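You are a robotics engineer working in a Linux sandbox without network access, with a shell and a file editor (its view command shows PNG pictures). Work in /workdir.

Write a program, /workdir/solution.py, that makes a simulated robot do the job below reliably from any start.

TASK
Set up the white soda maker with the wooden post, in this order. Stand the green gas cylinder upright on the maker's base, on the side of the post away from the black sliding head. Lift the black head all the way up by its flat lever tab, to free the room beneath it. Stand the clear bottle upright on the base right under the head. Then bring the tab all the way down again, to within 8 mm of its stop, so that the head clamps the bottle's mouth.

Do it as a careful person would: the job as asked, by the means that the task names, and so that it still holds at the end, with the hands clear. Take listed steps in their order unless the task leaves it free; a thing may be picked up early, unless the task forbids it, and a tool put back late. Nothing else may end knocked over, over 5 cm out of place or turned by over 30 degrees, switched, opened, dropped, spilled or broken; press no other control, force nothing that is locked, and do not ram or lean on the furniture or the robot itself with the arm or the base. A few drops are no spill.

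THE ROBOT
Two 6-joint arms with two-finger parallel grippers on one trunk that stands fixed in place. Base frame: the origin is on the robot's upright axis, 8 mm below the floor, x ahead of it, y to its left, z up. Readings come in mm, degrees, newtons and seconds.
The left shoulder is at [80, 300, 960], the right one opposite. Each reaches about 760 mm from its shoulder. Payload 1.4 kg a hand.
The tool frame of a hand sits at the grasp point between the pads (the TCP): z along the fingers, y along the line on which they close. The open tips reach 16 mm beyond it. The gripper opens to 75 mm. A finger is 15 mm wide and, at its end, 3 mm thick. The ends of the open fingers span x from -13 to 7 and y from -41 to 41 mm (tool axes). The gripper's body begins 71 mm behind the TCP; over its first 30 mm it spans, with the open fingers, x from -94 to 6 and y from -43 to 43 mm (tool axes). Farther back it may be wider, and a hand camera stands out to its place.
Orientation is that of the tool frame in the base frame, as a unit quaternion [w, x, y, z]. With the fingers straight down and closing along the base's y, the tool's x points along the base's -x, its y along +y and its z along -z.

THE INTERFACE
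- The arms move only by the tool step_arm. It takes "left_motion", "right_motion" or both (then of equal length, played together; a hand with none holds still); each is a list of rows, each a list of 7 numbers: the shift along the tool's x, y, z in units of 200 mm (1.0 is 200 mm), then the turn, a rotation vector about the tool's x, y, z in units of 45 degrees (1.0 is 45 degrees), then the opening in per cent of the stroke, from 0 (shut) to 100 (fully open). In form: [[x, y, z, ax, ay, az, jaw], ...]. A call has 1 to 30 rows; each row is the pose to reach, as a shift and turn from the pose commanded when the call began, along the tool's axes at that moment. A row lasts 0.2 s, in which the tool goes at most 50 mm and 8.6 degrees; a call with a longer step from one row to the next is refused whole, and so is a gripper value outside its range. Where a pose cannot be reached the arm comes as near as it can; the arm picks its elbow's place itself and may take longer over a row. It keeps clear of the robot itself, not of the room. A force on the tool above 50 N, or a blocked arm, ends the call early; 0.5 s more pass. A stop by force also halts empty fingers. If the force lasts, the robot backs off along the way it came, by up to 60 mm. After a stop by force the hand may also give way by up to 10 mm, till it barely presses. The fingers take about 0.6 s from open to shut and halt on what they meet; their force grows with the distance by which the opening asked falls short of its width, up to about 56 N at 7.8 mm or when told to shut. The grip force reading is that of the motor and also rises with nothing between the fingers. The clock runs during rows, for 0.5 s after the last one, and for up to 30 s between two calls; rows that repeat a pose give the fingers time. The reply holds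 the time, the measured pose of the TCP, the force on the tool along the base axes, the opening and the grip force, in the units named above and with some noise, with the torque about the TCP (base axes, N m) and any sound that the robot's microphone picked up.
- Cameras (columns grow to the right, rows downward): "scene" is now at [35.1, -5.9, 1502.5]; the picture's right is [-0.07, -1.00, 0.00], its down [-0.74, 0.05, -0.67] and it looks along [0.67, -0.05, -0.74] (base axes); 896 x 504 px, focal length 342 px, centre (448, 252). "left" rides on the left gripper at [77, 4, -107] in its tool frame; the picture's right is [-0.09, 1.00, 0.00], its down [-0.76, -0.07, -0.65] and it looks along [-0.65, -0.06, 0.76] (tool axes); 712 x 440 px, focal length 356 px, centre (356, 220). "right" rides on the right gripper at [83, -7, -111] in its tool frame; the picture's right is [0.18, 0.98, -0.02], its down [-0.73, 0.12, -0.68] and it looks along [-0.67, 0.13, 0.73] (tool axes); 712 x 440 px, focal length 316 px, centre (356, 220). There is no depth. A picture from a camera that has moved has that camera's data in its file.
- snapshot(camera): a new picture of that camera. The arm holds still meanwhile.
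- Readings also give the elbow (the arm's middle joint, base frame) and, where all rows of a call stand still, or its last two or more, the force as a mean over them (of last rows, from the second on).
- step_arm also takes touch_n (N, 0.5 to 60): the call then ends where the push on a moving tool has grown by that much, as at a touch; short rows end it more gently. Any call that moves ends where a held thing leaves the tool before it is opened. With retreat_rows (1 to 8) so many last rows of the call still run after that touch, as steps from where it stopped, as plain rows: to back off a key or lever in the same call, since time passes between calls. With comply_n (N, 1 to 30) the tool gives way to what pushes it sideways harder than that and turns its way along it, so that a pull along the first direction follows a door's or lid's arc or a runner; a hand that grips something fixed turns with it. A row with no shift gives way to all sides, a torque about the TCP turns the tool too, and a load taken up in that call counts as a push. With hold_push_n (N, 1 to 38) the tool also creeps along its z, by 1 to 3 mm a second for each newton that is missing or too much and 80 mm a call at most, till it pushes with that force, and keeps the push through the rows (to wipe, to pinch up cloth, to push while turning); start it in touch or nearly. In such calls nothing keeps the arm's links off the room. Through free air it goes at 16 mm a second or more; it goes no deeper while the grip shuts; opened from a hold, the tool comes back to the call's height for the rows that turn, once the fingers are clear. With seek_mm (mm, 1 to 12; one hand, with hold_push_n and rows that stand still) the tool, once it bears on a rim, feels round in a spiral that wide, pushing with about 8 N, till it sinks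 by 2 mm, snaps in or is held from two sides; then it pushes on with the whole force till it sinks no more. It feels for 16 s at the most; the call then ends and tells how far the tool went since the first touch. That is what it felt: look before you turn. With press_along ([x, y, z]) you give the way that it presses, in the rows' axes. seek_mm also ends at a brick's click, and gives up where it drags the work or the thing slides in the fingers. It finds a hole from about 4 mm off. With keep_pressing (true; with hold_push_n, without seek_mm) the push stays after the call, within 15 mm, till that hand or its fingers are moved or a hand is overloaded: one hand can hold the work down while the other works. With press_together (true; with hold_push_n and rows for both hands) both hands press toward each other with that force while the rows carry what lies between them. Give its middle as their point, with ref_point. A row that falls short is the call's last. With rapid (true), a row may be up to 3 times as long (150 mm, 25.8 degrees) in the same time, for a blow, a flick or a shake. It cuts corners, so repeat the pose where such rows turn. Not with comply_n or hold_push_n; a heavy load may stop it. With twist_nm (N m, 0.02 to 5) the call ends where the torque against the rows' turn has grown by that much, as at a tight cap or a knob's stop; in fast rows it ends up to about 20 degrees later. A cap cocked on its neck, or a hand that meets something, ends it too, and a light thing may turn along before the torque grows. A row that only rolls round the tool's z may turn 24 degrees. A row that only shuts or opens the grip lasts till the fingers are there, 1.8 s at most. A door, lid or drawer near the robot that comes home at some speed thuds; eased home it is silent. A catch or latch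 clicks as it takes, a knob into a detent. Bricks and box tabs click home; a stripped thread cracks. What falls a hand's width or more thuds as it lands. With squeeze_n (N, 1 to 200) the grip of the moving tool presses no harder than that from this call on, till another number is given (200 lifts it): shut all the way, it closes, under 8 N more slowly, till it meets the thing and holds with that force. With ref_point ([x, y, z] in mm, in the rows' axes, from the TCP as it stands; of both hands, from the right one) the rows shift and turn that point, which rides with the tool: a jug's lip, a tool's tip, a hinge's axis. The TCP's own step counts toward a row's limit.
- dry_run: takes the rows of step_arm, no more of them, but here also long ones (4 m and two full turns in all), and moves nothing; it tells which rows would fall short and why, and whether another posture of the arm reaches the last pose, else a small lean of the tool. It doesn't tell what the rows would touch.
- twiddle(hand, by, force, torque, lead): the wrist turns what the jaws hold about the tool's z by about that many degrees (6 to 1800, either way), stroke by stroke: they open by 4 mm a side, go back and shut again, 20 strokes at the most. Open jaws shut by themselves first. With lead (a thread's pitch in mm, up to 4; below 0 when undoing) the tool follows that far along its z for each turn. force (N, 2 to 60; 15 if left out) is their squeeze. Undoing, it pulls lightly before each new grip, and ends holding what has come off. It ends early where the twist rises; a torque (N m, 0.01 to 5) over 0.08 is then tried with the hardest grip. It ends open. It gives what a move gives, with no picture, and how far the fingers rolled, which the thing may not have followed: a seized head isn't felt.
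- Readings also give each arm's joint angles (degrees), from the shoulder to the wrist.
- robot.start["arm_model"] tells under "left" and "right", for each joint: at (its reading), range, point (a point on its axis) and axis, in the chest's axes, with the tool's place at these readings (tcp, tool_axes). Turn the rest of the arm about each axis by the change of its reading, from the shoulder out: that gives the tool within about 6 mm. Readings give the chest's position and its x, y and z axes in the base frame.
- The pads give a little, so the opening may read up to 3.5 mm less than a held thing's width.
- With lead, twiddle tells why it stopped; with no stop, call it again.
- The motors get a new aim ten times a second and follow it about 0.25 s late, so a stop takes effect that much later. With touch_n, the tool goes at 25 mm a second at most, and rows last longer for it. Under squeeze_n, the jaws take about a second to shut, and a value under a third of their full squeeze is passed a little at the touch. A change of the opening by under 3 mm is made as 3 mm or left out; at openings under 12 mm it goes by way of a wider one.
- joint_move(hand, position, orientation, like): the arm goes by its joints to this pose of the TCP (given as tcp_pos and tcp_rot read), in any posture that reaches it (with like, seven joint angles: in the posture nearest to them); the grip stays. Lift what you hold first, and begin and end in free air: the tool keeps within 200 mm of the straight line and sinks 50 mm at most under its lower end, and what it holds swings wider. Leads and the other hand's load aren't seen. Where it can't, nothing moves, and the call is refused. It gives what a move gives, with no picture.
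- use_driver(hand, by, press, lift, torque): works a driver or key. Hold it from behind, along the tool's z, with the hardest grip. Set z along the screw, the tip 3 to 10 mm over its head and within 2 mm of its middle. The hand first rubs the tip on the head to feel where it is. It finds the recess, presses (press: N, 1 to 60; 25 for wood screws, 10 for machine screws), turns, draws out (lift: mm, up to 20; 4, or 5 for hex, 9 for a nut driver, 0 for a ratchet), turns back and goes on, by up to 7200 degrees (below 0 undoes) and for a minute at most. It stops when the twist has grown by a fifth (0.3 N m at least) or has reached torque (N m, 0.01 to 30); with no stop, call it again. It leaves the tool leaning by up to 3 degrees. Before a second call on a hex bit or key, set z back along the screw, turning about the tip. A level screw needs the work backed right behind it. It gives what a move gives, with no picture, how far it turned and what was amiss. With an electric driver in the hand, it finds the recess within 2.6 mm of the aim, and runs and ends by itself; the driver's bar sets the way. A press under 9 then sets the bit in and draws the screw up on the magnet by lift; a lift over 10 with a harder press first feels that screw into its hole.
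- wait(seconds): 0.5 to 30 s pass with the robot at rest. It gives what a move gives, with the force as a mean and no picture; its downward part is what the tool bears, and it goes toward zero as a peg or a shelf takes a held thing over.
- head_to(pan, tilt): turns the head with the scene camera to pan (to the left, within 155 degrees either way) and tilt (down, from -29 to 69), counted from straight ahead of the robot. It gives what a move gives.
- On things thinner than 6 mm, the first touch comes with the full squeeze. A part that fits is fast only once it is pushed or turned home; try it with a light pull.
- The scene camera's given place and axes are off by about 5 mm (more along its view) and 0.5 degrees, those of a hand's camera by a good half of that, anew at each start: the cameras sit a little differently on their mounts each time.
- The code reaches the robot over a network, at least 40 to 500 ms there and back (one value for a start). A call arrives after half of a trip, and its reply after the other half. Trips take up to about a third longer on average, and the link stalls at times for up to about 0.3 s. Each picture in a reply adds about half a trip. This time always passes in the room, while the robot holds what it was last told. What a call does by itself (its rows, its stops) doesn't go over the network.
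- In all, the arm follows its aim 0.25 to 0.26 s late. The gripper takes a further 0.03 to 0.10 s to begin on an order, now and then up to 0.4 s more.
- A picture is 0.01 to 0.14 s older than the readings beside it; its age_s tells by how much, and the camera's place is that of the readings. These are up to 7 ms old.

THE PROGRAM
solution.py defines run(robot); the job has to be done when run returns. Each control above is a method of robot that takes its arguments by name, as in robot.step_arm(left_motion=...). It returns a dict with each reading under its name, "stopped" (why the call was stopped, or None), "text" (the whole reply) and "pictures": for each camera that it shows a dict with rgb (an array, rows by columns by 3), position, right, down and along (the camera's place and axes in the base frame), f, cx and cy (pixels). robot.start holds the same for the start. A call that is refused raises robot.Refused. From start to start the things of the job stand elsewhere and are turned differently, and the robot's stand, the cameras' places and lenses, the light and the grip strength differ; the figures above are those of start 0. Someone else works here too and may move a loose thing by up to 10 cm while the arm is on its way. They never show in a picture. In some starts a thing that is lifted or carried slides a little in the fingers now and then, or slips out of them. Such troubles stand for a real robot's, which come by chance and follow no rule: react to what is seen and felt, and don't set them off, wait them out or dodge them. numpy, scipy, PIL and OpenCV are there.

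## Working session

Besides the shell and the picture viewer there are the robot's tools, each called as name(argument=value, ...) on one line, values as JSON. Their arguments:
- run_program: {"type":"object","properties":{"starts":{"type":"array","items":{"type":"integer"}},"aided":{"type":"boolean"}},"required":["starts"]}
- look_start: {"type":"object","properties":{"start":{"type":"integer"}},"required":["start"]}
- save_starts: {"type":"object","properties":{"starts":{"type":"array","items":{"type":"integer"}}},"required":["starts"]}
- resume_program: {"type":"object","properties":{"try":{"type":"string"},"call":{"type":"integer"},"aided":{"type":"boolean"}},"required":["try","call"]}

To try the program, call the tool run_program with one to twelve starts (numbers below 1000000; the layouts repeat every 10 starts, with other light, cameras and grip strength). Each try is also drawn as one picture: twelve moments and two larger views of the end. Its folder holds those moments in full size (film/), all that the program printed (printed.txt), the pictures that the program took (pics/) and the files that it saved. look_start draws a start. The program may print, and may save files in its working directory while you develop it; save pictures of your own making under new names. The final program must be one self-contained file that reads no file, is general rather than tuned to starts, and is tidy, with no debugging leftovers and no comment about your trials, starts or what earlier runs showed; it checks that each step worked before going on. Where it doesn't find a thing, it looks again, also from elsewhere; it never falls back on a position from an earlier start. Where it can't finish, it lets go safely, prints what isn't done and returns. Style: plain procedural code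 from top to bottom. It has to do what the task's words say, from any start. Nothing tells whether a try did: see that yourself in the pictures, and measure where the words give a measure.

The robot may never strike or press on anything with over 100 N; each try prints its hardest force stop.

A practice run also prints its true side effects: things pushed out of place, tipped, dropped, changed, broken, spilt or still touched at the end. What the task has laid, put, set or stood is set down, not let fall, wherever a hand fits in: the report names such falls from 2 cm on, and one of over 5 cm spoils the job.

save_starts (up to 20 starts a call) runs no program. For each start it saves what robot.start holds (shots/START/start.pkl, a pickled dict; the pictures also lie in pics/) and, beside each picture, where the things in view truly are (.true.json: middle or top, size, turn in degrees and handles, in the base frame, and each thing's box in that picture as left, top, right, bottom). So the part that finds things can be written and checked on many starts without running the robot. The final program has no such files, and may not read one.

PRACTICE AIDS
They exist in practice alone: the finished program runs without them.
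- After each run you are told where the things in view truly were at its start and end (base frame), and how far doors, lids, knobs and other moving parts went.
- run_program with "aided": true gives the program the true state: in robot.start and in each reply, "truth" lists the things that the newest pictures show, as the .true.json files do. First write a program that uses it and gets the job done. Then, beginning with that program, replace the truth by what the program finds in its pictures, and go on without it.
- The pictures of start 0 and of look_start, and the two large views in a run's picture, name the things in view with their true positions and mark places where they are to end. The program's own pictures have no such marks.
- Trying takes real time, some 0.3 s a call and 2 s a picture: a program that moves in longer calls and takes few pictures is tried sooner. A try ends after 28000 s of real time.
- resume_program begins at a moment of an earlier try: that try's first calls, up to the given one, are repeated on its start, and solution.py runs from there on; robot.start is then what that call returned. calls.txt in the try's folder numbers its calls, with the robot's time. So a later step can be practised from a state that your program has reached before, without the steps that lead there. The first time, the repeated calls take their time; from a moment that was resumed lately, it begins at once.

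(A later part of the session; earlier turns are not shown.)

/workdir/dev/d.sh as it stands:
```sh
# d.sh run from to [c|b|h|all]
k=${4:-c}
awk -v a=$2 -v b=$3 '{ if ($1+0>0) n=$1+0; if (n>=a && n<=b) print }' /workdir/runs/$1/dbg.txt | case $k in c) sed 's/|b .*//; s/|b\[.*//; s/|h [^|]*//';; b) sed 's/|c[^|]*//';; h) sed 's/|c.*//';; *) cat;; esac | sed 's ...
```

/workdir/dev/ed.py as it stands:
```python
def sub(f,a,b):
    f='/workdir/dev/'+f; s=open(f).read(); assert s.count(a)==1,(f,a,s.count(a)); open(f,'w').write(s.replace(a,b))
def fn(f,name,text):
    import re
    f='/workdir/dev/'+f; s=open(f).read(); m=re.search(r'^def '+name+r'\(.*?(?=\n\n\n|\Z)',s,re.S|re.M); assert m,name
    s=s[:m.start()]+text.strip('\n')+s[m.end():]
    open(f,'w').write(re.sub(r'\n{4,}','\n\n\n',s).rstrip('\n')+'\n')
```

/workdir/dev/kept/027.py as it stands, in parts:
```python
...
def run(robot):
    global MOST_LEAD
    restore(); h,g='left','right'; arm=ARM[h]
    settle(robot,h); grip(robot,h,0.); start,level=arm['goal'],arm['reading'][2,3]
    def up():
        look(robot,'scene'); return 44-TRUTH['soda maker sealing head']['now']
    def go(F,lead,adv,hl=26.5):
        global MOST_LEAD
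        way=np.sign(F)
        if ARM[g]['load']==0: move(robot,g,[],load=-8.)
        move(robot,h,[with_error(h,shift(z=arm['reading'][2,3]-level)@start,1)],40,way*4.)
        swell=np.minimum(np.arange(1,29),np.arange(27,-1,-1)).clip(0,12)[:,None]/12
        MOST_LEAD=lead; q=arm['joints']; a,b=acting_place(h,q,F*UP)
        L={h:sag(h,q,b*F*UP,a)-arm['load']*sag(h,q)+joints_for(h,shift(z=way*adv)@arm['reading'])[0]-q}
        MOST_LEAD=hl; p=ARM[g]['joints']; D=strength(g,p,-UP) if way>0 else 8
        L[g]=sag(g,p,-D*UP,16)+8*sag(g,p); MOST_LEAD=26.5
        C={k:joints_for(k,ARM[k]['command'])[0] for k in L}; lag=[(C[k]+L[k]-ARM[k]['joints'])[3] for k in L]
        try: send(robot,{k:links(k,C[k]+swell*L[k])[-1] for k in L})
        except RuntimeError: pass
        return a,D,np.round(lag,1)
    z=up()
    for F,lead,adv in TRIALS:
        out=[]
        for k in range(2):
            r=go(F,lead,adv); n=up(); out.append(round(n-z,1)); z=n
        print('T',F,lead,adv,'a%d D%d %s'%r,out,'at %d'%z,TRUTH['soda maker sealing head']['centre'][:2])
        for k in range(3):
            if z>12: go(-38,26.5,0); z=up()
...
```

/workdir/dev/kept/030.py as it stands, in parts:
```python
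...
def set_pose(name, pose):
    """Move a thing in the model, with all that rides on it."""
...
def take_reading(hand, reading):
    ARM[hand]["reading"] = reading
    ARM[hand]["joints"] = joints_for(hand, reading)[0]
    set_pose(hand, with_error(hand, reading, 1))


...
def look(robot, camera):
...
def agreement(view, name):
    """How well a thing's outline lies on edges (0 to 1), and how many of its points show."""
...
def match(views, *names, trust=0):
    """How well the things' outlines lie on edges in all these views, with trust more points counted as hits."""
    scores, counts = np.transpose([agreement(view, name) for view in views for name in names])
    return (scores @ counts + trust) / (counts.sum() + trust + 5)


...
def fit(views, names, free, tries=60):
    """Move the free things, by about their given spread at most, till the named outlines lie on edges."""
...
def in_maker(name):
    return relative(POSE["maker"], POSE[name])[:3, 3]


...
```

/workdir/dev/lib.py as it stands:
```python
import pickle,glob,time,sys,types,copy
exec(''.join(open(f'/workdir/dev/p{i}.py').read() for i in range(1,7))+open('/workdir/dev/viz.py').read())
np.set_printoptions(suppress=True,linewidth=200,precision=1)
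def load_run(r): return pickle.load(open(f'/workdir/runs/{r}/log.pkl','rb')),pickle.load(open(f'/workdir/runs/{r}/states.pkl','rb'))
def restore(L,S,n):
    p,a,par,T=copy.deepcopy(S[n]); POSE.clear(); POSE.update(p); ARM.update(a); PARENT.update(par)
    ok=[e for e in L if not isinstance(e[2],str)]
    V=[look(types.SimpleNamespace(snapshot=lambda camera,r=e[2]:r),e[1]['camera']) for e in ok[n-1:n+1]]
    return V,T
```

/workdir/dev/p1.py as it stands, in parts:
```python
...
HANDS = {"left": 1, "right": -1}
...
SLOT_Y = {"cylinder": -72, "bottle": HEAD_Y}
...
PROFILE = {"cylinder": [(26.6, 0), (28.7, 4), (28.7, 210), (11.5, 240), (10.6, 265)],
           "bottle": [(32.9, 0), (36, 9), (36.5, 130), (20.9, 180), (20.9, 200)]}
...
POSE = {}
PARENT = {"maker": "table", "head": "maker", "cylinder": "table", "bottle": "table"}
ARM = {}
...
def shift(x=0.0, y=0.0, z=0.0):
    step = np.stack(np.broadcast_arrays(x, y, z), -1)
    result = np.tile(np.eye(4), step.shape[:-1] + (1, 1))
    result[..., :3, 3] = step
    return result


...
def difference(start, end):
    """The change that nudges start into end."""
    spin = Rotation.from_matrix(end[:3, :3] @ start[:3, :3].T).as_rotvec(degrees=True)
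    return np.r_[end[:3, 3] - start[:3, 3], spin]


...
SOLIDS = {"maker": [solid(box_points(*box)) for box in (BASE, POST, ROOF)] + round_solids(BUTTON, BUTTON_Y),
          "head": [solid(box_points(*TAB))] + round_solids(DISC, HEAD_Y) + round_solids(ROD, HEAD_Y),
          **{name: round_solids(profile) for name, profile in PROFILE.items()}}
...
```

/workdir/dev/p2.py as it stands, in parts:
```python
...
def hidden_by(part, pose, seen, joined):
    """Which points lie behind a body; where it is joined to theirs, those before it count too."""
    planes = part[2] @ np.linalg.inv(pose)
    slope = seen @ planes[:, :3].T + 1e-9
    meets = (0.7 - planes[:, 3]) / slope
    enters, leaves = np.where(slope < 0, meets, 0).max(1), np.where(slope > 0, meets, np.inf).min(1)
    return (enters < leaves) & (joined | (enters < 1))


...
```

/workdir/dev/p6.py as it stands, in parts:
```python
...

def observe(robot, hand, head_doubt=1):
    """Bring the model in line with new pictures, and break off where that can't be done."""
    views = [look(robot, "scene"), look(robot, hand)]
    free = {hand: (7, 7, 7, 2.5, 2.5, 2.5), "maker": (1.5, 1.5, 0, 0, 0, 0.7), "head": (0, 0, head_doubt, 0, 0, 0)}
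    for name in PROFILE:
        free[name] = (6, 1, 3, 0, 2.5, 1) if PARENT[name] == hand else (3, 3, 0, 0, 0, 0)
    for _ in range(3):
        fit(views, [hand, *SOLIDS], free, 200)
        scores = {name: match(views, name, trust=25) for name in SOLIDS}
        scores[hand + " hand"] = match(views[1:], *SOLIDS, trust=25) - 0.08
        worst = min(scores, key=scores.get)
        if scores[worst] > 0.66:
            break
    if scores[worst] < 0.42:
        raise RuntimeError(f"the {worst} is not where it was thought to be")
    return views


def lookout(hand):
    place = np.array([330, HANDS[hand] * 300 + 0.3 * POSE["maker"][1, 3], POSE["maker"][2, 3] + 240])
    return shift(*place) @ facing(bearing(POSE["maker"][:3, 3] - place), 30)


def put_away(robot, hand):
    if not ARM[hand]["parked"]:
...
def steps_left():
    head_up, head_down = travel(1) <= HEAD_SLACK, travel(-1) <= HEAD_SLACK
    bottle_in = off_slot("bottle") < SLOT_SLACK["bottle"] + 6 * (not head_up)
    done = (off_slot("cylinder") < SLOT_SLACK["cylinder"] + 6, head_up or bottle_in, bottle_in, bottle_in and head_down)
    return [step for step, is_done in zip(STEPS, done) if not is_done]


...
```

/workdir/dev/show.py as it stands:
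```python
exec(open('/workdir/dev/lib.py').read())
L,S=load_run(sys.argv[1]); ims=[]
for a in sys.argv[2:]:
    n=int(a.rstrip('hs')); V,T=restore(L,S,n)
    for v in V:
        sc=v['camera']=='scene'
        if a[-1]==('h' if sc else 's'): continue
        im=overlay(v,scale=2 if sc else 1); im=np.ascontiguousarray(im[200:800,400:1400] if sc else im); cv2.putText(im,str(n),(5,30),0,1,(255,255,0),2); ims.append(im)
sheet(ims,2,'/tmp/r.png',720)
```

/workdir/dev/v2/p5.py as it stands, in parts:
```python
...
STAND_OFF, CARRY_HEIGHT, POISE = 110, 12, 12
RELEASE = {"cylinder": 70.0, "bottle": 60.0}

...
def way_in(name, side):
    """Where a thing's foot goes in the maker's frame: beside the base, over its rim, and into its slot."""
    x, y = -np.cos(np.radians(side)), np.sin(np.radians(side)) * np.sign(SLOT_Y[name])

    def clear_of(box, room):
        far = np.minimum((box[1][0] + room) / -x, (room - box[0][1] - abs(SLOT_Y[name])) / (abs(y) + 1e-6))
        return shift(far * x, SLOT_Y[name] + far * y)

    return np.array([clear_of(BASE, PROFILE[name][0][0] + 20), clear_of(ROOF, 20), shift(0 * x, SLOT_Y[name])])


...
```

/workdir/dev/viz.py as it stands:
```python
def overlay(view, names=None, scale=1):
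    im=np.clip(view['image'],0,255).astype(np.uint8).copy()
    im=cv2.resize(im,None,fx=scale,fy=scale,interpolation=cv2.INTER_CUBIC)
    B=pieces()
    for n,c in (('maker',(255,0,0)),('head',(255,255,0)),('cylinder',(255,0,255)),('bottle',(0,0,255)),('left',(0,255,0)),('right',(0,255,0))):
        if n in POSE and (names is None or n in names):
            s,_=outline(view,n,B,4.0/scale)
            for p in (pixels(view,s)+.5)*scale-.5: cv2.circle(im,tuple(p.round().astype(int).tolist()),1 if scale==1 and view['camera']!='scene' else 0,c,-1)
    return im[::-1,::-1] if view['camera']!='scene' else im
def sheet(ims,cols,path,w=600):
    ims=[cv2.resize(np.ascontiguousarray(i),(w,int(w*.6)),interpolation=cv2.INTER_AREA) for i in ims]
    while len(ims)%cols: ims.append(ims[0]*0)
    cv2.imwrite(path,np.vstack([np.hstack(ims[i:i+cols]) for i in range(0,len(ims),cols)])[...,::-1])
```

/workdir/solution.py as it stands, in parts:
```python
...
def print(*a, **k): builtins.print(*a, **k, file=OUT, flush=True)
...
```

```bash
cd /workdir; export OMP_NUM_THREADS=1 OPENBLAS_NUM_THREADS=1; cat dev/calls.py; python3 dev/calls.py 030_start210 right 185 196; python3 dev/calls.py 030_start219 left 195 205;  python3 dev/calls.py 030_start213 left 198 208
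```

```text
import pickle,sys
L=[e for e in pickle.load(open('/workdir/runs/%s/log.pkl'%sys.argv[1],'rb')) if not isinstance(e[2],str)]
h=sys.argv[2]; a,b=map(int,sys.argv[3:5])
for n,(name,kw,r) in enumerate(L):
    if a<=n<=b and name not in('snapshot','start'):
        m=kw.get(h+'_motion')
        odd=[l[:70] for l in r['text'].split('\n') if not l.startswith(('left_','right_','chest','head pan','time_s','left joints allow','right joints allow'))]
        print(n,name[:5],len(m) if m else '', r.get('time_s'), [round(x) for x in r[h+'_tcp_pos']], [round(x) for x in r[h+'_wrist_force']], r.get(h+'_grip_width'), r.get(h+'_gripper_force'), *odd)
185 step_ 2 264.5 [666, 31, 1118] [-12, -8, -2] 40.6 55.7
186 step_ 2 265.5 [680, 31, 1119] [-11, -7, -1] 40.6 55.4
187 step_ 2 266.4 [691, 32, 1117] [-10, -5, -2] 40.6 55.1
190 step_ 1 268.0 [690, 33, 1120] [0, 1, 2] 40.6 54.8
191 step_ 3 269.1 [691, 34, 1115] [0, 1, 3] 40.6 55.6
192 step_ 1 269.9 [690, 34, 1117] [10, 8, 3] 40.6 54.9
193 step_ 3 271.7 [690, 34, 1117] [-2, -1, 0] 59.7 0.0
194 step_ 8 273.9 [582, 18, 1112] [5, 4, 0] 59.7 0.1
195 step_ 2 391.2 [703, 146, 1099] [-8, 2, -2] 40.3 50.7
196 step_ 2 392.5 [717, 146, 1099] [-10, 2, -2] 40.3 50.7
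199 step_ 1 395.5 [716, 144, 1099] [5, -1, 2] 40.3 50.5
200 step_ 3 397.0 [715, 144, 1098] [4, -1, 4] 40.3 51.1
201 step_ 2 398.3 [715, 144, 1099] [1, 1, 1] 40.3 50.5
202 step_ 3 400.0 [715, 144, 1099] [1, -1, 1] 60.3 0.2
203 step_ 8 402.5 [606, 156, 1098] [5, -1, 0] 60.3 0.0
198 step_ 2 367.6 [681, 131, 1107] [-4, 1, -2] 40.0 51.6
199 step_ 2 368.8 [694, 130, 1107] [-3, 1, -1] 40.0 51.9
202 step_ 1 371.2 [693, 131, 1108] [6, -2, 1] 40.0 52.1
203 step_ 3 372.6 [693, 131, 1105] [4, -2, 4] 40.0 51.1
204 step_ 2 373.8 [692, 131, 1106] [-1, 0, 0] 40.0 51.5
205 step_ 3 375.4 [693, 131, 1106] [0, 0, 0] 60.0 0.0
206 step_ 8 377.8 [583, 140, 1104] [6, -2, -1] 60.0 0.0
```

```bash
cd /workdir; cp solution.py /tmp/solution_keep.py; python3 - <<'P'
import pickle
L=[e for e in pickle.load(open('/workdir/runs/030_start210/log.pkl','rb')) if not isinstance(e[2],str)]
calls=[(e[0],e[1]) for e in L[190:195]]
open('/workdir/solution.py','w').write('CALLS=%r\n'%calls+'''
def show(robot,tag):
    r=robot.snapshot(camera="scene")
    for t in r["truth"]:
        if t["name"] in("soda bottle",): print(tag,t["centre"],t["tilt"],r.get("right_tcp_pos"))
        if tag=="s" and "stand" in t["name"]: print(t)
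def run(robot):
    show(robot,"s")
    for k,(n,kw) in enumerate(CALLS):
        r=getattr(robot,n)(**kw); show(robot,k)
''')
P
sed -n '186,197p' runs/030_start210/calls.txt | cut -c1-100
```

```text
186 265.5 s step_arm
187 266.4 s step_arm
188 266.5 s snapshot
189 266.6 s snapshot
190 268.0 s step_arm
191 269.1 s step_arm
192 269.9 s step_arm
193 271.7 s step_arm
194 273.9 s step_arm
195 273.9 s snapshot
196 274.0 s snapshot
197 281.9 s step_arm
```

resume_program(try="030_start210", call=189, aided=true)

```text
start 210: the program ran to its end; ended at 274 s after 11 calls; force stops 0; side effects: none; picture: runs/031_start210/film.png
truly, at the start (base frame, mm): gas cylinder middle [581.0, -206.0, 1021.0], turned 48.0 degrees; soda maker gas cylinder bay top [740.0, -89.0, 908.0], turned -163.0 degrees; soda maker sealing head middle [698.0, 54.0, 1122.0], slid to 44.0 (shut 0.0, open 44.0); soda bottle middle [593.0, 137.0, 988.0], turned 102.0 degrees; soda maker bottle stand top [703.0, 36.0, 908.0], turned -163.0 degrees
truly, at the end (base frame, mm): gas cylinder middle [742.0, -89.0, 1041.0], turned 55.0 degrees; soda maker gas cylinder bay top [741.0, -88.0, 908.0], turned -164.0 degrees; soda maker sealing head middle [699.0, 55.0, 1166.0], slid to 0.3 (shut 0.0, open 44.0); soda bottle middle [709.0, 39.0, 1008.0], turned 89.0 degrees; soda maker middle [721.0, -21.0, 1056.0], turned -164.0 degrees; soda maker gas button middle [713.0, 8.0, 1228.0], slid to -0.0 (shut 0.0, open 6.0)
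truly, parts that move: soda maker sealing head slides from 0 (shut) to 44 (open) mm: 44 at the start, -0 to 44 on the way, 0.3 at the end; soda maker gas button slides from 0 (shut) to 6 (open) mm: -0 at the start, -0 to -0 on the way, -0 at the end
s [704.0, 36.0, 1009.0] 1 None
0 [705.0, 38.0, 1010.0] 1 None
1 [706.0, 38.0, 1009.0] 1 None
2 [707.0, 38.0, 1009.0] 2 None
3 [709.0, 39.0, 1008.0] 0 None
4 [709.0, 39.0, 1008.0] 0 None
```

```bash
cd /workdir; cp /tmp/solution_keep.py solution.py; bash dev/d.sh 030_start214 296 420 b | sed 's/|m[^|]*//' | grep -v way_to | cut -c1-140; bash dev/d.sh 030_start215 95 103 all
```

```text
297 heave [8] True L1.6 z209 F [1.4, 1.3, -2.6]
299 obs r e[2.6 -13.4 -9.1 -0.4 0.9 -0.2] miss[0 0 13] L1.6 w32 |h 90/93 41.0 T40.8 |b 0/82[-88 236 7]4 d[9 4 6]1
300 STOPPED stopped in row 1 (right hand): the held thing left the tool; the commanded pose is now the measured one
Broke off: stopped in row 1 (right hand): the held thing left the tool; the commanded pose is now the measured one.
320 survey |h 40.8 T40.8 |b[-106 231 0]0 d[-1 -1 0]0
 plan_stand 99.54 [191 -18.3 -20.8 -29.5 36.7]
 plan_stand 0.08 [191 -9 2.9 -7 8.6]
324 obs r e[-10.1 -4.4 3.8 0.5 -0.1 3.5] miss[0 -1 -3] L0.0 w0 |h 92/55 40.9 T40.8 |b 92/74[-105 231 0]0 d[1 0 0]0
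327 obs r e[2.7 -12.3 -0.7 0 1.3 0.2] miss[0 1 1] L0.0 w75 |h 91/85 41.1 T40.8 |b 88/54[-105 232 0]0 d[1 0 0]0
330 obs r e[3.9 -9.6 -5.5 0 0.3 0.1] miss[0 1 1] L0.0 w75 |h 91/88 40.9 T40.8 |b 79/82[-107 231 0]0 d[-1 -1 0]0
333 obs r e[3.3 -12.5 -6.2 -0.3 0.6 -0.1] miss[-1 2 1] L0.0 w75 |h 92/92 40.7 T40.8 |b 44/92[-107 229 0]0 d[-1 -2 0]0
337 heave [8] True L1.6 z202 F [4.8, 4.4, -2.6]
339 obs r e[4.6 -14.1 -6.3 -0.2 0.7 -0.2] miss[0 2 2] L1.6 w40 |h 91/94 40.9 T40.8 |b 0/92[-106 229 10]0 d[-1 -2 1]0
343 obs r e[2 -10.4 -3.9 0.1 0.7 0.3] miss[0 1 6] L1.6 w40 |h 93/80 40.9 T40.8 |b 0/92[-122 88 41]2 d[0 1 1]2
352 obs r e[1.1 -10.9 -4.2 0.1 1 0.4] miss[-1 0 0] L1.6 w40 |h 93/83 40.6 T40.8 |b 0/79[-65 69 25]2 d[1 0 -3]1
361 obs r e[1.1 -12 -6.6 0.3 0.9 0.4] miss[0 -1 2] L1.6 w40 |h 91/96 40.3 T40.8 |b 0/89[9 57 25]3 d[7 0 -1]2
368 obs r e[1.6 -13.8 -5.1 0.1 1 0.4] miss[0 0 -2] L0.0 w60 |h 92/92 40.8 T40.7 |b 42/59[-3 59 20]0 d[10 -1 0]0
 plan_slide 1.39 [123 -16.8 -5.7 -0.3]
 plan_slide 0.30 [123 0.2 -3.5 -1 ]
== poise ('right', 'down') 615.1
370 obs r e[2 -13.8 -6.3 0.1 0.6 0.3] miss[0 0 -2] L0.0 w60 |h 92/92 40.5 T40.7 |b 85/81[-12 59 20]0 d[1 -1 0]0
 plan_slide 0.31 [123 0.4 -3.7 -0.9]
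373 obs r e[3.3 -9.4 -4.8 0.5 0.9 0.2] miss[-1 0 1] L0.0 w28 |h 94/85 40.7 T40.7 |b 92/96[-13 60 20]0 d[0 -1 0]0
376 obs r e[3.3 -10.8 -5.8 0.5 1 0.3] miss[-1 0 1] L0.0 w28 |h 93/91 40.6 T40.7 |b 80/97[-14 60 20]0 d[0 -1 0]0
380 obs r e[3 -12.6 -6.8 -0 1 0.2] miss[0 0 1] L0.0 w28 |h 89/88 40.5 T40.7 |b 80/96[-13 60 20]0 d[0 -1 0]0
384 thrust r -8 H-0 a0 [ -3 123 275]
386 thrust r -12 H-0 a0 [ -4 123 275]
388 thrust r -15 H-0 a0 [ -4 123 274]
390 thrust r -19 H-0 a0 [ -3 123 264]
392 thrust r -19 H-0 a0 [ -4 123 256]
394 thrust r -19 H-0 a0 [ -4 123 246]
396 thrust r -19 H-0 a0 [ -4 123 238]
398 thrust r -19 H-0 a0 [ -3 123 234]
400 obs r e[3.7 -15.5 -7 -0.1 0.7 0.4] miss[1 -1 -4] L-4.0 w12 |h 93/95 -0.4 T0.0 |b 80/96[-13 60 20]0 d[0 0 0]0
402 thrust r -19 H-0 a0 [ -3 120 234]
404 obs r e[3.9 -15.9 -6.6 0.1 1 0.1] miss[0 0 0] L-4.0 w12 |h 91/96 -0.0 T0.0 |b 77/96[-14 60 20]0 d[0 0 0]0
409 obs r e[5.6 -12.6 -5.7 0.3 1 0.1] miss[0 -1 -4] L0.0 w28 |h 93/91 0.1 T0.0 |b 86/91[-14 60 20]0 d[0 1 0]0
99 obs l e[1.1 -3.1 -5.7 1.2 1 1.2] miss[2 2 -3] L0.0 w75 |m 84/81[0 -3 -2 0] |h 90/69 -0.6 T0.0 |c 83/45[6 -72 20]0 d[1 0 0]0 |b 76/64[-62 279 0]0 d[-4 -1 0]0
 plan_slide 0.43 [123 -13.1 5.2 -1 ]
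 way_to 0.64 [-0.1 18.1 37.9]
102 obs l e[-2.9 -2.8 -11.3 2.6 4 3.1] miss[0 0 0] L0.0 w28 |m 85/30[0 -3 -2 0] |h 91/29 -0.8 T0.0 |c 85/0[4 -71 20]0 d[0 1 0]0 |b 35/66[-60 284 0]0 d[-1 4 0]0
Broke off: the left hand is not where it was thought to be.
 way_to 0.02 [ 3.7 1.7 15.7]
 way_to 0.01 [ 5 3 19.6]
```

```bash
cd /workdir; export OMP_NUM_THREADS=1 OPENBLAS_NUM_THREADS=1; cat > dev/t9.py <<'P'
exec(open('/workdir/dev/lib.py').read())
def frees(h):
    free = {h: (7, 7, 7, 2.5, 2.5, 2.5), "maker": (1.5, 1.5, 0, 0, 0, 0.7), "head": (0, 0, 1, 0, 0, 0)}
    for name in PROFILE: free[name] = (6, 1, 2, 0, 2.5, 1) if PARENT[name] == h else (3, 3, 0, 0, 0, 0)
    return free
def sc(V,h):
    s={name: match(V, name, trust=25) for name in SOLIDS}; s['hand']=match(V[1:], *SOLIDS, trust=25) - 0.08; return s
def A(V,h):
    for k in range(3):
        fit(V,[h,*SOLIDS],frees(h),200)
        if min(sc(V,h).values())>0.66: break
def mk(plan):
  def B(V,h):
    before=dict(POSE); best=(-1,)
    for fresh,bold in plan:
        POSE.update(before if fresh else best[1])
        fit(V,[h,*SOLIDS],{k:np.multiply(v,bold) for k,v in frees(h).items()},200)
        s=sc(V,h)
        if sum(s.values())>best[0]: best=(sum(s.values()),dict(POSE),ARM[h]['error'],s)
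        if min(best[3].values())>0.66: break
    POSE.update(best[1]); ARM[h]['error']=best[2]
  return B
def D(V,h):
    free=frees(h)
    for k in range(3):
        fit(V,[h,*SOLIDS],free,200); s=sc(V,h); w=min(s,key=s.get)
        if s[w]>0.66 or k==2: break
        if w=='hand' or w not in PROFILE: fit(V,[h,*SOLIDS],{h:(12,12,12,4,4,4)},300)
        else: fit(V,[w],{w:np.multiply(free[w],3)},100)
M={'A':A,'B':mk(((1,1),(0,2),(1,2),(0,1))),'C':mk(((1,1),(0,2),(0,2),(0,1))),'D':D}
if sys.argv[1]=='x':
  for r,n in (('030_start215',102),('030_start214',368)):
    L,S=load_run(r)
    for k,f in M.items():
      for rep in range(3):
        V,T=restore(L,S,n); h=V[1]['camera']; f(V,h); print(r,k,ARM[h]['error'],in_maker('bottle'),np.round(list(sc(V,h).values()),2)*100)
  sys.exit()
rng=np.random.default_rng(0); res={k:[] for k in M}
for r in sys.argv[1:]:
    L,S=load_run(r)
    for n in list(S)[::3]:
        V,T=restore(L,S,n); h=V[1]['camera']; w0=sc(V,h)
        if min(w0.values())<0.55: continue
        ref=dict(POSE); d=rng.normal(size=6)*(8,8,8,2.5,2.5,2.5); e=rng.normal(size=(2,2))*(8,4)
        for k,f in M.items():
            V,T=restore(L,S,n); ARM[h]['error']=ARM[h]['error']+d; take_reading(h,ARM[h]['reading'])
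            name=list(PROFILE)[n%2]
            if PARENT[name] not in HANDS: set_pose(name,shift(*e[0])@POSE[name])
            t=time.time(); f(V,h); s=sc(V,h); res[k].append((np.linalg.norm(difference(ref[h],POSE[h])[:3]),np.linalg.norm(difference(ref[name],POSE[name])[:3]),min(s.values()),max(w0[q]-s[q] for q in s),time.time()-t))
for k,v in res.items():
    v=np.array(v); bad=v[:,3]>0.12
    print(k,len(v),'bad',bad.sum(),'their match',np.sort(v[bad,2]*100)[-8:],'err pct',np.percentile(v[:,0],(50,90,100)),np.percentile(v[:,1],(50,90,100)),'t %.2f'%v[:,4].mean())
P
(python3 dev/t9.py x > /tmp/x.txt; python3 dev/t9.py 030_start211 030_start216 > /tmp/b.txt) & python3 dev/t9.py 030_start215 030_start214 030_start219 > /tmp/a.txt; wait; cat /tmp/x.txt /tmp/a.txt /tmp/b.txt
```

```text
030_start215 A [ -1.9  -2.8 -12.2   2.6   3.5   3.6] [-56.7 285.2   0. ] [66. 48. 85. 70. 33.]
030_start215 A [ -2.   -2.9 -12.1   2.5   3.5   3.7] [-56.8 285.3   0. ] [66. 48. 85. 68. 33.]
030_start215 A [ -1.9  -2.8 -12.2   2.6   3.5   3.6] [-56.7 285.1   0. ] [66. 48. 85. 70. 34.]
030_start215 B [ -2.   -2.8 -12.2   2.6   3.6   3.4] [-57.  284.5   0. ] [67. 47. 85. 70. 34.]
030_start215 B [ -2.2  -2.8 -12.    2.6   3.6   3.5] [-57.3 285.    0. ] [66. 48. 85. 69. 34.]
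030_start215 B [ -2.   -2.8 -12.2   2.6   3.6   3.4] [-57.  284.5   0. ] [67. 47. 85. 70. 34.]
030_start215 C [ -2.   -2.8 -12.2   2.6   3.6   3.5] [-57.  284.6   0. ] [67. 48. 85. 71. 34.]
030_start215 C [ -0.6  -2.5 -13.7   3.1   4.4   3. ] [-55.5 284.4   0. ] [66. 60. 85. 67. 41.]
030_start215 C [ -2.1  -2.8 -12.1   2.6   3.6   3.5] [-57.2 284.7   0. ] [66. 48. 85. 71. 34.]
030_start215 D [ -0.7  -2.6 -13.7   3.1   4.1   3.1] [-55.6 284.3   0. ] [67. 60. 84. 68. 42.]
030_start215 D [ -0.7  -2.7 -13.5   3.    4.2   3. ] [-55.6 284.7   0. ] [66. 60. 84. 60. 39.]
030_start215 D [ -0.7  -2.6 -13.7   3.    4.    3.1] [-55.5 284.4   0. ] [67. 60. 85. 67. 42.]
030_start214 A [  2.  -13.8  -6.3   0.1   0.6   0.3] [-12.3  59.2  20. ] [90. 91. 92. 82. 84.]
030_start214 A [  2.1 -13.8  -6.3   0.1   0.6   0.3] [-12.3  59.2  20. ] [90. 91. 92. 83. 84.]
030_start214 A [  2.1 -13.8  -6.3   0.1   0.6   0.3] [-12.3  59.2  20. ] [90. 91. 92. 83. 84.]
030_start214 B [  2.1 -13.8  -6.3   0.1   0.6   0.3] [-12.3  59.2  20. ] [90. 91. 92. 83. 84.]
030_start214 B [  2.1 -13.8  -6.3   0.1   0.6   0.3] [-12.3  59.1  20. ] [90. 91. 92. 83. 84.]
030_start214 B [  2.1 -13.8  -6.3   0.1   0.6   0.3] [-12.3  59.1  20. ] [90. 91. 92. 82. 84.]
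030_start214 C [  2.1 -13.8  -6.3   0.1   0.6   0.3] [-12.3  59.2  20. ] [90. 91. 92. 83. 84.]
030_start214 C [  2.1 -13.8  -6.3   0.1   0.6   0.3] [-12.3  59.2  20. ] [90. 91. 92. 83. 84.]
030_start214 C [  2.1 -13.8  -6.3   0.1   0.6   0.3] [-12.3  59.2  20. ] [90. 91. 92. 83. 84.]
030_start214 D [  2.1 -13.8  -6.3   0.1   0.6   0.3] [-12.3  59.1  20. ] [90. 91. 92. 82. 84.]
030_start214 D [  2.1 -13.8  -6.3   0.1   0.6   0.3] [-12.3  59.1  20. ] [90. 91. 92. 82. 84.]
030_start214 D [  2.1 -13.8  -6.3   0.1   0.6   0.3] [-12.3  59.2  20. ] [90. 91. 92. 83. 84.]
A 51 bad 5 their match [48.  60.  66.7 69.2 73.4] err pct [ 0.4  3.9 25.8] [ 0.6  4.1 34.3] t 0.72
B 51 bad 3 their match [61.2 68.2 69.8] err pct [ 0.4  3.9 27. ] [0.6 4.1 7.6] t 0.73
C 51 bad 4 their match [47.9 57.3 69.5 69.9] err pct [ 0.4  3.9 23.9] [ 0.6  4.8 39.9] t 0.77
D 51 bad 3 their match [67.4 69.4 71.6] err pct [ 0.4  3.5 15. ] [ 0.6  4.3 16.7] t 0.73
A 25 bad 1 their match [39.] err pct [ 0.4  3.2 24.9] [0.9 4.4 7.4] t 0.88
B 25 bad 0 their match [] err pct [0.4 1.7 3.6] [0.7 4.2 7.4] t 0.96
C 25 bad 0 their match [] err pct [0.4 2.  3.7] [0.9 4.2 7.4] t 0.90
D 25 bad 0 their match [] err pct [0.4 1.8 3.5] [0.7 4.2 7.4] t 0.97
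```

```bash
cd /workdir; export OMP_NUM_THREADS=1 OPENBLAS_NUM_THREADS=1; python3 dev/show.py 030_start215 99h 102h; bash dev/d.sh 030_start215 0 160 h | grep 'obs l'
```

```text
22 obs l e[1.5 -2.3 -5.9 1.3 1.1 1.2] miss[2 2 -3] L0.0 w75 |m 87/83[1 -1 -2 -1] |h 92/65 -0.8 T0.0 
99 obs l e[1.1 -3.1 -5.7 1.2 1 1.2] miss[2 2 -3] L0.0 w75 |m 84/81[0 -3 -2 0] |h 90/69 -0.6 T0.0 
102 obs l e[-2.9 -2.8 -11.3 2.6 4 3.1] miss[0 0 0] L0.0 w28 |m 85/30[0 -3 -2 0] |h 91/29 -0.8 T0.0 
147 obs l e[-0.5 2.6 -7.5 1.4 0.7 1.5] miss[3 2 -4] L0.0 w28 |m 86/82[0 -3 -2 -1] |h 91/75 -0.5 T0.0 
150 obs l e[2.9 -4 -15.7 1.4 4.1 4.1] miss[1 1 0] L0.0 w28 |m 86/99[0 -3 -2 -1] |h 88/0 -0.3 T0.0 
153 obs l e[4.6 -7.6 -18.4 2.1 3 4.2] miss[-1 0 0] L0.0 w28 |m 85/91[0 -3 -2 -1] |h 87/88 0.1 T0.0 
157 obs l e[3.8 -9.2 -19.5 2.2 2.9 4.1] miss[0 0 1] L0.0 w28 |m 84/93[0 -3 -2 -1] |h 82/91 -0.1 T0.0 
```

View /tmp/r.png

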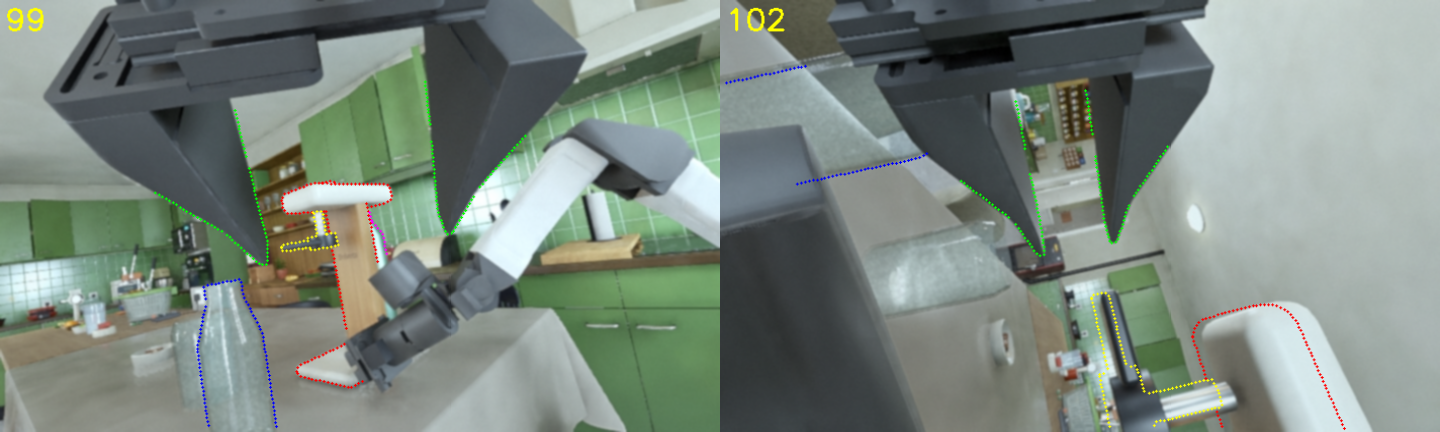

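```bash
cd /workdir; export OMP_NUM_THREADS=1 OPENBLAS_NUM_THREADS=1; cat > /tmp/q.py <<'P'
exec(open('/workdir/dev/t9.py').read().split("if sys.argv[1]")[0])
L,S=load_run('030_start215'); n=102
def rep(tag,V,h): print(tag,ARM[h]['error'],in_maker('bottle'),np.round(list(sc(V,h).values()),2)*100,[agreement(V[0],h)],[agreement(V[1],k)[1] for k in SOLIDS])
V,T=restore(L,S,n); h='left'
ARM[h]['error']=np.array([2.9,-4,-15.7,1.4,4.1,4.1]); take_reading(h,ARM[h]['reading']); rep('init',V,h); A(V,h); rep('A',V,h)
for k in range(3):
  V,T=restore(L,S,n); fit(V[1:],['maker','head'],{h:(7,7,7,2.5,2.5,2.5)},200); rep('hand only',V,h); A(V,h); rep('A',V,h)
for k in range(3):
  V,T=restore(L,S,n); fit(V[1:],list(SOLIDS),{h:(7,7,7,2.5,2.5,2.5)},200); rep('hand all',V,h); A(V,h); rep('A',V,h)
P
python3 /tmp/q.py
```

```text
init [  2.9  -4.  -15.7   1.4   4.1   4.1] [-59.5 284.1   0. ] [86. 88. 85. 74. 75.] [(np.float64(0.8843274002449206), 22)] [0, 0, 0, 0]
A [  4.7  -4.  -16.2   1.1   3.9   3.8] [-54.9 285.4   0. ] [85. 88. 84. 74. 75.] [(np.float64(0.8584936945945035), 22)] [0, 0, 0, 0]
hand only [  6.3  -4.2 -19.2   1.    2.8   3.9] [-59.5 284.1   0. ] [86. 88. 85. 72. 75.] [(np.float64(0.6638954928075337), 22)] [0, 0, 0, 0]
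A [  7.1  -3.5 -18.2   1.5   3.7   4.2] [-58.5 284.2   0. ] [85. 88. 85. 76. 75.] [(np.float64(0.9181061498100281), 22)] [0, 0, 0, 0]
hand only [  6.4  -4.1 -19.2   1.    2.7   3.9] [-59.5 284.1   0. ] [86. 88. 85. 72. 75.] [(np.float64(0.6655137743810963), 22)] [0, 0, 0, 0]
A [  7.1  -3.5 -18.2   1.5   3.6   4.2] [-58.5 284.2   0. ] [85. 88. 85. 76. 75.] [(np.float64(0.91845854626614), 22)] [0, 0, 0, 0]
hand only [  6.3  -4.2 -19.2   1.    2.8   3.9] [-59.5 284.1   0. ] [86. 88. 85. 72. 75.] [(np.float64(0.6589814760966681), 22)] [0, 0, 0, 0]
A [  7.1  -3.5 -18.2   1.5   3.7   4.2] [-58.5 284.2   0. ] [85. 88. 85. 76. 75.] [(np.float64(0.9182574550200282), 22)] [0, 0, 0, 0]
hand all [  4.6  -3.8 -18.2   0.8   3.2   4.4] [-59.5 284.1   0. ] [86. 88. 85. 72. 75.] [(np.float64(0.6780069040979798), 22)] [0, 0, 0, 0]
A [  5.5  -3.5 -17.1   1.2   3.9   4.4] [-58.5 284.2   0. ] [85. 88. 85. 76. 75.] [(np.float64(0.911149821633832), 22)] [0, 0, 0, 0]
hand all [  4.7  -3.8 -18.2   0.8   3.2   4.4] [-59.5 284.1   0. ] [86. 88. 85. 72. 75.] [(np.float64(0.6863151330564098), 22)] [0, 0, 0, 0]
A [  5.5  -3.5 -17.1   1.2   3.9   4.4] [-58.5 284.2   0. ] [85. 88. 85. 76. 75.] [(np.float64(0.911598398442753), 22)] [0, 0, 0, 0]
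hand all [  4.6  -3.9 -18.2   0.8   3.2   4.3] [-59.5 284.1   0. ] [86. 88. 85. 72. 75.] [(np.float64(0.6643700610442073), 22)] [0, 0, 0, 0]
A [  5.5  -3.5 -17.1   1.2   3.9   4.4] [-58.5 284.2   0. ] [85. 88. 85. 76. 75.] [(np.float64(0.907062606339391), 22)] [0, 0, 0, 0]
```

```bash
cd /workdir; export OMP_NUM_THREADS=1 OPENBLAS_NUM_THREADS=1; cd dev; python3 - <<'P'
from ed import *
sub('p2.py','    return (enters < leaves) & (joined | (enters < 1))','    return (0 < enters) & (enters < leaves) & (joined | (enters < 1))')
s=open('t9.py').read()
s=s.replace("M={'A':A,'B':mk(((1,1),(0,2),(1,2),(0,1))),'C':mk(((1,1),(0,2),(0,2),(0,1))),'D':D}",'''def E(V,h):
    free=frees(h); out=[]; before=dict(POSE); w=None
    for bold in (0,1.3,2.5,2):
        if bold:
            s=w if w in PROFILE else h
            if bold==2: POSE.update(before)
            fit(V[s==h:],list(SOLIDS),{s:np.multiply(free[s],bold*(1+(s!=h)))},200)
        fit(V,[h,*SOLIDS],free,200); s=sc(V,h)
        out.append((sum(s.values()),s,dict(POSE),ARM[h]['error']))
        _,s,p,ARM[h]['error']=max(out,key=lambda e:e[0]); POSE.update(p); w=min(s,key=s.get)
        if s[w]>0.66: break
def F(V,h):
    free=frees(h); out=[]
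    for k in range(3):
        if k:
            fit(V[1:],list(SOLIDS),{h:np.multiply(free[h],k*.5+.7)},200)
            if w in PROFILE: fit(V,[w],{w:np.multiply(free[w],k+2)},200)
        fit(V,[h,*SOLIDS],free,200); s=sc(V,h)
        out.append((sum(s.values()),s,dict(POSE),ARM[h]['error']))
        _,s,p,ARM[h]['error']=max(out,key=lambda e:e[0]); POSE.update(p); w=min(s,key=s.get)
        if s[w]>0.66: break
M={'A':A,'B':mk(((1,1),(0,2),(1,2),(0,1))),'E':E,'F':F}''').replace('range(3):\n        V,T=restore','range(2):\n        V,T=restore').replace('(8,8,8,2.5,2.5,2.5); e','(10,10,10,3,3,3); e').replace('[::3]','[::2]')
open('t9.py','w').write(s)
P
cd ..; (python3 dev/t9.py x > /tmp/x.txt; python3 dev/t9.py 030_start211 030_start216 030_start212 > /tmp/b.txt) & python3 dev/t9.py 030_start215 030_start214 030_start219 > /tmp/a.txt; wait; cat /tmp/x.txt /tmp/a.txt /tmp/b.txt
```

```text
030_start215 A [  7.4  -2.9 -18.6   1.4   2.6   4.5] [-59.7 280.1   0. ] [78. 87. 84. 64. 66.]
030_start215 A [  7.5  -3.  -18.7   1.4   2.5   4.5] [-59.5 279.9   0. ] [78. 87. 85. 65. 66.]
030_start215 B [  7.4  -2.9 -18.6   1.4   2.6   4.5] [-59.7 280.1   0. ] [78. 87. 85. 64. 66.]
030_start215 B [  7.5  -3.1 -18.5   1.4   2.6   4.3] [-59.5 279.7   0. ] [78. 88. 85. 65. 66.]
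030_start215 E [  7.4  -3.  -18.6   1.4   2.6   4.5] [-59.7 280.    0. ] [78. 87. 85. 64. 66.]
030_start215 E [  7.4  -3.  -18.6   1.4   2.6   4.5] [-59.8 280.1   0. ] [78. 87. 85. 64. 66.]
030_start215 F [  7.4  -3.  -18.7   1.5   2.6   4.5] [-59.8 280.    0. ] [78. 87. 85. 64. 66.]
030_start215 F [  7.4  -3.  -18.6   1.4   2.6   4.4] [-59.6 279.9   0. ] [78. 88. 85. 65. 67.]
030_start214 A [  2.1 -13.8  -6.3   0.1   0.6   0.3] [-12.3  59.2  20. ] [90. 91. 92. 83. 84.]
030_start214 A [  2.1 -13.8  -6.3   0.1   0.6   0.3] [-12.3  59.2  20. ] [90. 91. 92. 83. 84.]
030_start214 B [  2.1 -13.8  -6.3   0.1   0.6   0.3] [-12.3  59.2  20. ] [90. 91. 92. 82. 84.]
030_start214 B [  2.1 -13.8  -6.3   0.1   0.6   0.3] [-12.3  59.1  20. ] [90. 91. 92. 82. 84.]
030_start214 E [  2.1 -13.8  -6.3   0.1   0.6   0.3] [-12.3  59.1  20. ] [90. 91. 92. 82. 84.]
030_start214 E [  2.1 -13.8  -6.3   0.1   0.6   0.3] [-12.2  59.1  20. ] [90. 91. 92. 82. 84.]
030_start214 F [  2.  -13.8  -6.3   0.1   0.6   0.3] [-12.3  59.2  20. ] [90. 91. 92. 82. 84.]
030_start214 F [  2.1 -13.8  -6.3   0.1   0.6   0.3] [-12.3  59.2  20. ] [90. 91. 92. 83. 84.]
A 73 bad 11 their match [40.9 41.9 55.8 61.6 62.6 63.7 67.9 69.3] err pct [ 0.7  9.  48.5] [ 1.1 10.2 28.4] t 0.86
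B 73 bad 5 their match [34.9 39.1 42.8 54.  68.2] err pct [ 0.7  4.5 35.8] [ 1.1  8.6 21.3] t 0.88
E 73 bad 7 their match [40.6 40.9 42.4 42.6 57.1 61.9 69.9] err pct [ 0.6  5.  38.3] [ 0.8  7.5 25.9] t 1.01
F 73 bad 7 their match [33.  35.5 35.9 54.9 61.7 69.4 70.2] err pct [ 0.7  5.4 32.5] [ 1.1  8.1 37.3] t 0.92
A 55 bad 11 their match [51.5 55.8 66.2 67.5 72.5 73.7 75.6 76.3] err pct [ 0.5  6.9 23.6] [ 0.6  7.8 14. ] t 0.80
B 55 bad 10 their match [50.9 55.9 66.2 67.3 67.5 70.  74.5 76.1] err pct [ 0.5  4.2 20.9] [ 0.6  7.1 18.5] t 0.87
E 55 bad 6 their match [42.4 49.7 57.3 66.6 74.5 76.1] err pct [ 0.4  4.3 24.6] [ 0.6  5.7 11.5] t 0.92
F 55 bad 8 their match [27.2 47.7 51.2 52.8 56.8 66.2 75.6 76. ] err pct [ 0.5  7.6 34.6] [ 0.6  8.  18.1] t 0.89
```

```bash
cd /workdir/dev; python3 - <<'P'
from ed import *
fn('p6.py','observe','''def observe(robot, hand, head_doubt=1):
    """Bring the model in line with new pictures, and break off where that can't be done."""
    views, outcomes = [look(robot, "scene"), look(robot, hand)], []
    free = {hand: (7, 7, 7, 2.5, 2.5, 2.5), "maker": (1.5, 1.5, 0, 0, 0, 0.7), "head": (0, 0, head_doubt, 0, 0, 0)}
    for name in PROFILE:
        free[name] = (6, 1, 2, 0, 2.5, 1) if PARENT[name] == hand else (3, 3, 0, 0, 0, 0)
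    for widening in (1.3, 2.5, 2, 0):
        fit(views, [hand, *SOLIDS], free, 200)
        scores = {name: match(views, name, trust=25) for name in SOLIDS}
        scores[hand + " hand"] = match(views[1:], *SOLIDS, trust=25) - 0.08
        outcomes.append((scores, dict(POSE), ARM[hand]["error"]))
        scores, poses, ARM[hand]["error"] = max(outcomes, key=lambda outcome: sum(outcome[0].values()))
        POSE.update(poses)
        worst = min(scores, key=scores.get)
        if scores[worst] > 0.66 or not widening:
            break
        if worst in PROFILE:
            fit(views, [worst], {worst: np.multiply(free[worst], 2 * widening)}, 200)
        else:
            fit(views[1:], list(SOLIDS), {hand: np.multiply(free[hand], widening)}, 200)
    if scores[worst] < 0.42:
        raise RuntimeError(f"the {worst} is not where it was thought to be")
    return views
''')
sub('p5.py','shift(0 * x, SLOT_Y[name])])','shift(SKID[name] * x, SLOT_Y[name])])')
sub('p5.py','RELEASE = {','SKID = {"cylinder": 1.0, "bottle": 4.0}  # how far a foot slides on when the wrist is relieved of its weight\nRELEASE = {')
sub('p6.py','SLOT_SLACK["bottle"] + 6 * (not head_up)','SLOT_SLACK["bottle"] + 4 * (not head_up)')
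P
cd ..; bash dev/d.sh 030_start214 96 262 h | grep -v way_to | cut -c1-130
```

```text
102 obs l e[-2.8 -4.9 9.1 -0.1 -1.4 1.6] miss[1 1 -2] L0.0 w75 |m 91/74[-3 -12 1 -1] |h 93/77 -0.3 T0.0 
 plan_slide 1.75 [118.6 -32.7 -6 0.9]
105 obs l e[-11.6 -11.3 8.6 1.6 -1.2 0.5] miss[-2 2 -1] L0.0 w28 |m 92/85[-3 -12 1 -1] |h 91/78 0.2 T0.0 
108 obs l e[-12.1 -12.5 7.5 1.7 -1.3 0.3] miss[0 1 -1] L0.0 w28 |m 91/92[-3 -12 1 -1] |h 93/88 -0.2 T0.0 
112 obs l e[-10.7 -10.3 5.5 1.5 -1.1 0.4] miss[0 0 0] L0.0 w28 |m 91/90[-3 -12 1 -1] |h 93/83 -0.4 T0.0 
121 thrust l 8 H0 a0 [ -5 123 234] r -10 H-0 a16 [-55 54 23]
123 thrust l 12 H0 a0 [ -5 123 235] r -14 H-0 a16 [-55 54 23]
125 thrust l 15 H0 a0 [ -5 122 235] r -18 H-0 a16 [-54 54 23]
127 thrust l 19 H0 a0 [ -6 123 238] r -23 H-0 a16 [-55 55 23]
129 thrust l 22 H0 a-38 [ -5 122 239] r -27 H-0 a16 [-55 55 23]
131 thrust l 26 H3 a-65 [ -5 123 239] r -26 H-3 a16 [-54 53 23]
133 thrust l 30 H6 a-85 [ -5 123 248] r -25 H-6 a16 [-55 55 23]
135 thrust l 30 H6 a-88 [ -5 123 263] r -25 H-6 a16 [-55 54 23]
137 thrust l 30 H6 a-88 [ -5 123 265] r -25 H-6 a16 [-54 55 22]
139 STOPPED stopped in row 13 (left hand): the force on the tool passed its limit at 50 N (the readings are from after the stop); 
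Broke off: stopped in row 13 (left hand): the force on the tool passed its limit at 50 N (the readings are from after the stop); t
166 survey |m[-3 -13 1 -1] |h 38.8 T38.8 
 plan_stand 2133.15 [140 -14 -33 -40.4 0 ]
 plan_stand 0.15 [175.8 -0.1 49.9 55.6 5.8]
170 obs r e[-8.5 -5.9 1.6 0.2 -0.1 3.2] miss[0 -2 -3] L0.0 w0 |m 91/84[-3 -13 1 -1] |h 90/54 38.8 T38.8 
173 obs r e[-6.1 -13.5 -2 0.3 0.4 2.9] miss[0 1 -1] L0.0 w75 |m 91/88[-3 -12 1 -1] |h 91/87 38.6 T38.8 
176 obs r e[-5.5 -16.7 -2.6 0.4 0.8 2.9] miss[-1 0 0] L0.0 w75 |m 91/89[-3 -12 1 -1] |h 89/93 38.5 T38.8 
179 obs r e[-4 -16.7 -2.2 0.7 1.2 2.6] miss[-1 -1 -1] L0.0 w75 |m 91/91[-3 -12 1 -1] |h 90/89 38.4 T38.8 
191 heave [3] True L8.0 z202 F [-1.2, 0.2, -10.6]
193 obs r e[-3.3 -16.5 -1.9 0.5 0.9 3 ] miss[1 -1 -1] L8.0 w58 |m 93/91[-3 -12 1 -1] |h 92/97 38.4 T38.6 
199 obs r e[-3.7 -15.3 -2.4 -0 0.6 3.5] miss[-1 0 0] L8.0 w58 |m 93/73[-3 -13 1 -1] |h 90/0 38.4 T38.6 
206 obs r e[-5.7 -15.6 -4 -0 0.2 3 ] miss[-1 1 -5] L0.0 w70 |m 89/88[-3 -13 1 -1] |h 90/96 38.4 T38.5 
 plan_lifting 1.48 [123 -18 -5.8 -0.5 -52 62.7 30.7 0.8 -90 ]
 plan_lifting 1.35 [123 4.5 -0.5 -0.8 -52 62.1 20 -13 -89.9]
212 obs l e[-3.4 -3.9 8.7 -0.1 -1.4 1.7] miss[2 1 -3] L0.0 w30 |m 88/65[-3 -13 1 -1] |h 89/63 38.8 T38.5 
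215 obs l e[-9.5 -7.8 12.2 1.6 -1.4 0.1] miss[-2 -1 0] L0.0 w0 |m 88/83[-3 -13 1 -1] |h 89/95 38.2 T38.5 
219 obs l e[-18.8 -9.4 16.5 2.4 0.3 0.1] miss[0 0 0] L0.0 w0 |m 88/79[-3 -13 1 -1] |h 91/90 38.5 T38.5 
222 obs l e[-16.7 -13.9 8.9 1.1 -1.4 -0.1] miss[0 1 0] L0.0 w0 |m 87/90[-3 -13 1 -1] |h 90/0 38.6 T38.5 
== poise ('right', 'up') 399.0
232 obs r e[-7.3 -5.9 0.5 0 -0.3 3.3] miss[1 -2 -3] L0.0 w70 |m 88/82[-3 -13 1 -1] |h 91/60 39.0 T38.4 
 plan_slide 0.64 [123 2.4 2.7 -0.9]
235 obs r e[4.4 -13.6 -5.1 0.1 0.9 0.7] miss[0 0 -2] L0.0 w28 |m 83/85[-3 -13 1 -1] |h 90/87 38.4 T38.3 
238 obs r e[3.1 -12 -5.4 0.2 1 0.3] miss[0 1 -1] L0.0 w28 |m 82/89[-3 -13 1 -1] |h 89/89 38.2 T38.2 
242 obs r e[3.8 -13 -6.6 0.2 1.3 0.1] miss[0 0 0] L0.0 w28 |m 83/93[-3 -13 1 -1] |h 92/91 38.2 T38.2 
249 thrust r 8 H0 a0 [ 3 122 273] l -10 H-0 a16 [-54 62 23]
251 obs r e[3.3 -13.1 -7.9 -0.4 0.8 0.4] miss[0 -1 3] L4.0 w12 |m 83/92[-3 -13 1 -1] |h 88/87 37.4 T37.9 
253 thrust r 12 H0 a0 [ 2 122 272] l -14 H-0 a16 [-54 62 23]
255 obs r e[3.8 -12.9 -8 -0.1 1.5 -0.1] miss[0 -2 2] L4.0 w12 |m 83/92[-3 -13 1 -1] |h 89/93 38.2 T38.1 
257 thrust r 15 H0 a0 [ 3 123 272] l -18 H-0 a16 [-52 62 23]
259 obs r e[3.9 -13.4 -7.8 -0.2 1.5 -0.1] miss[0 -1 1] L4.0 w12 |m 83/92[-3 -13 1 -1] |h 87/92 38.5 T38.3 
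261 thrust r 19 H0 a0 [ 3 123 273] l -19 H-0 a16 [-52 62 23]
```

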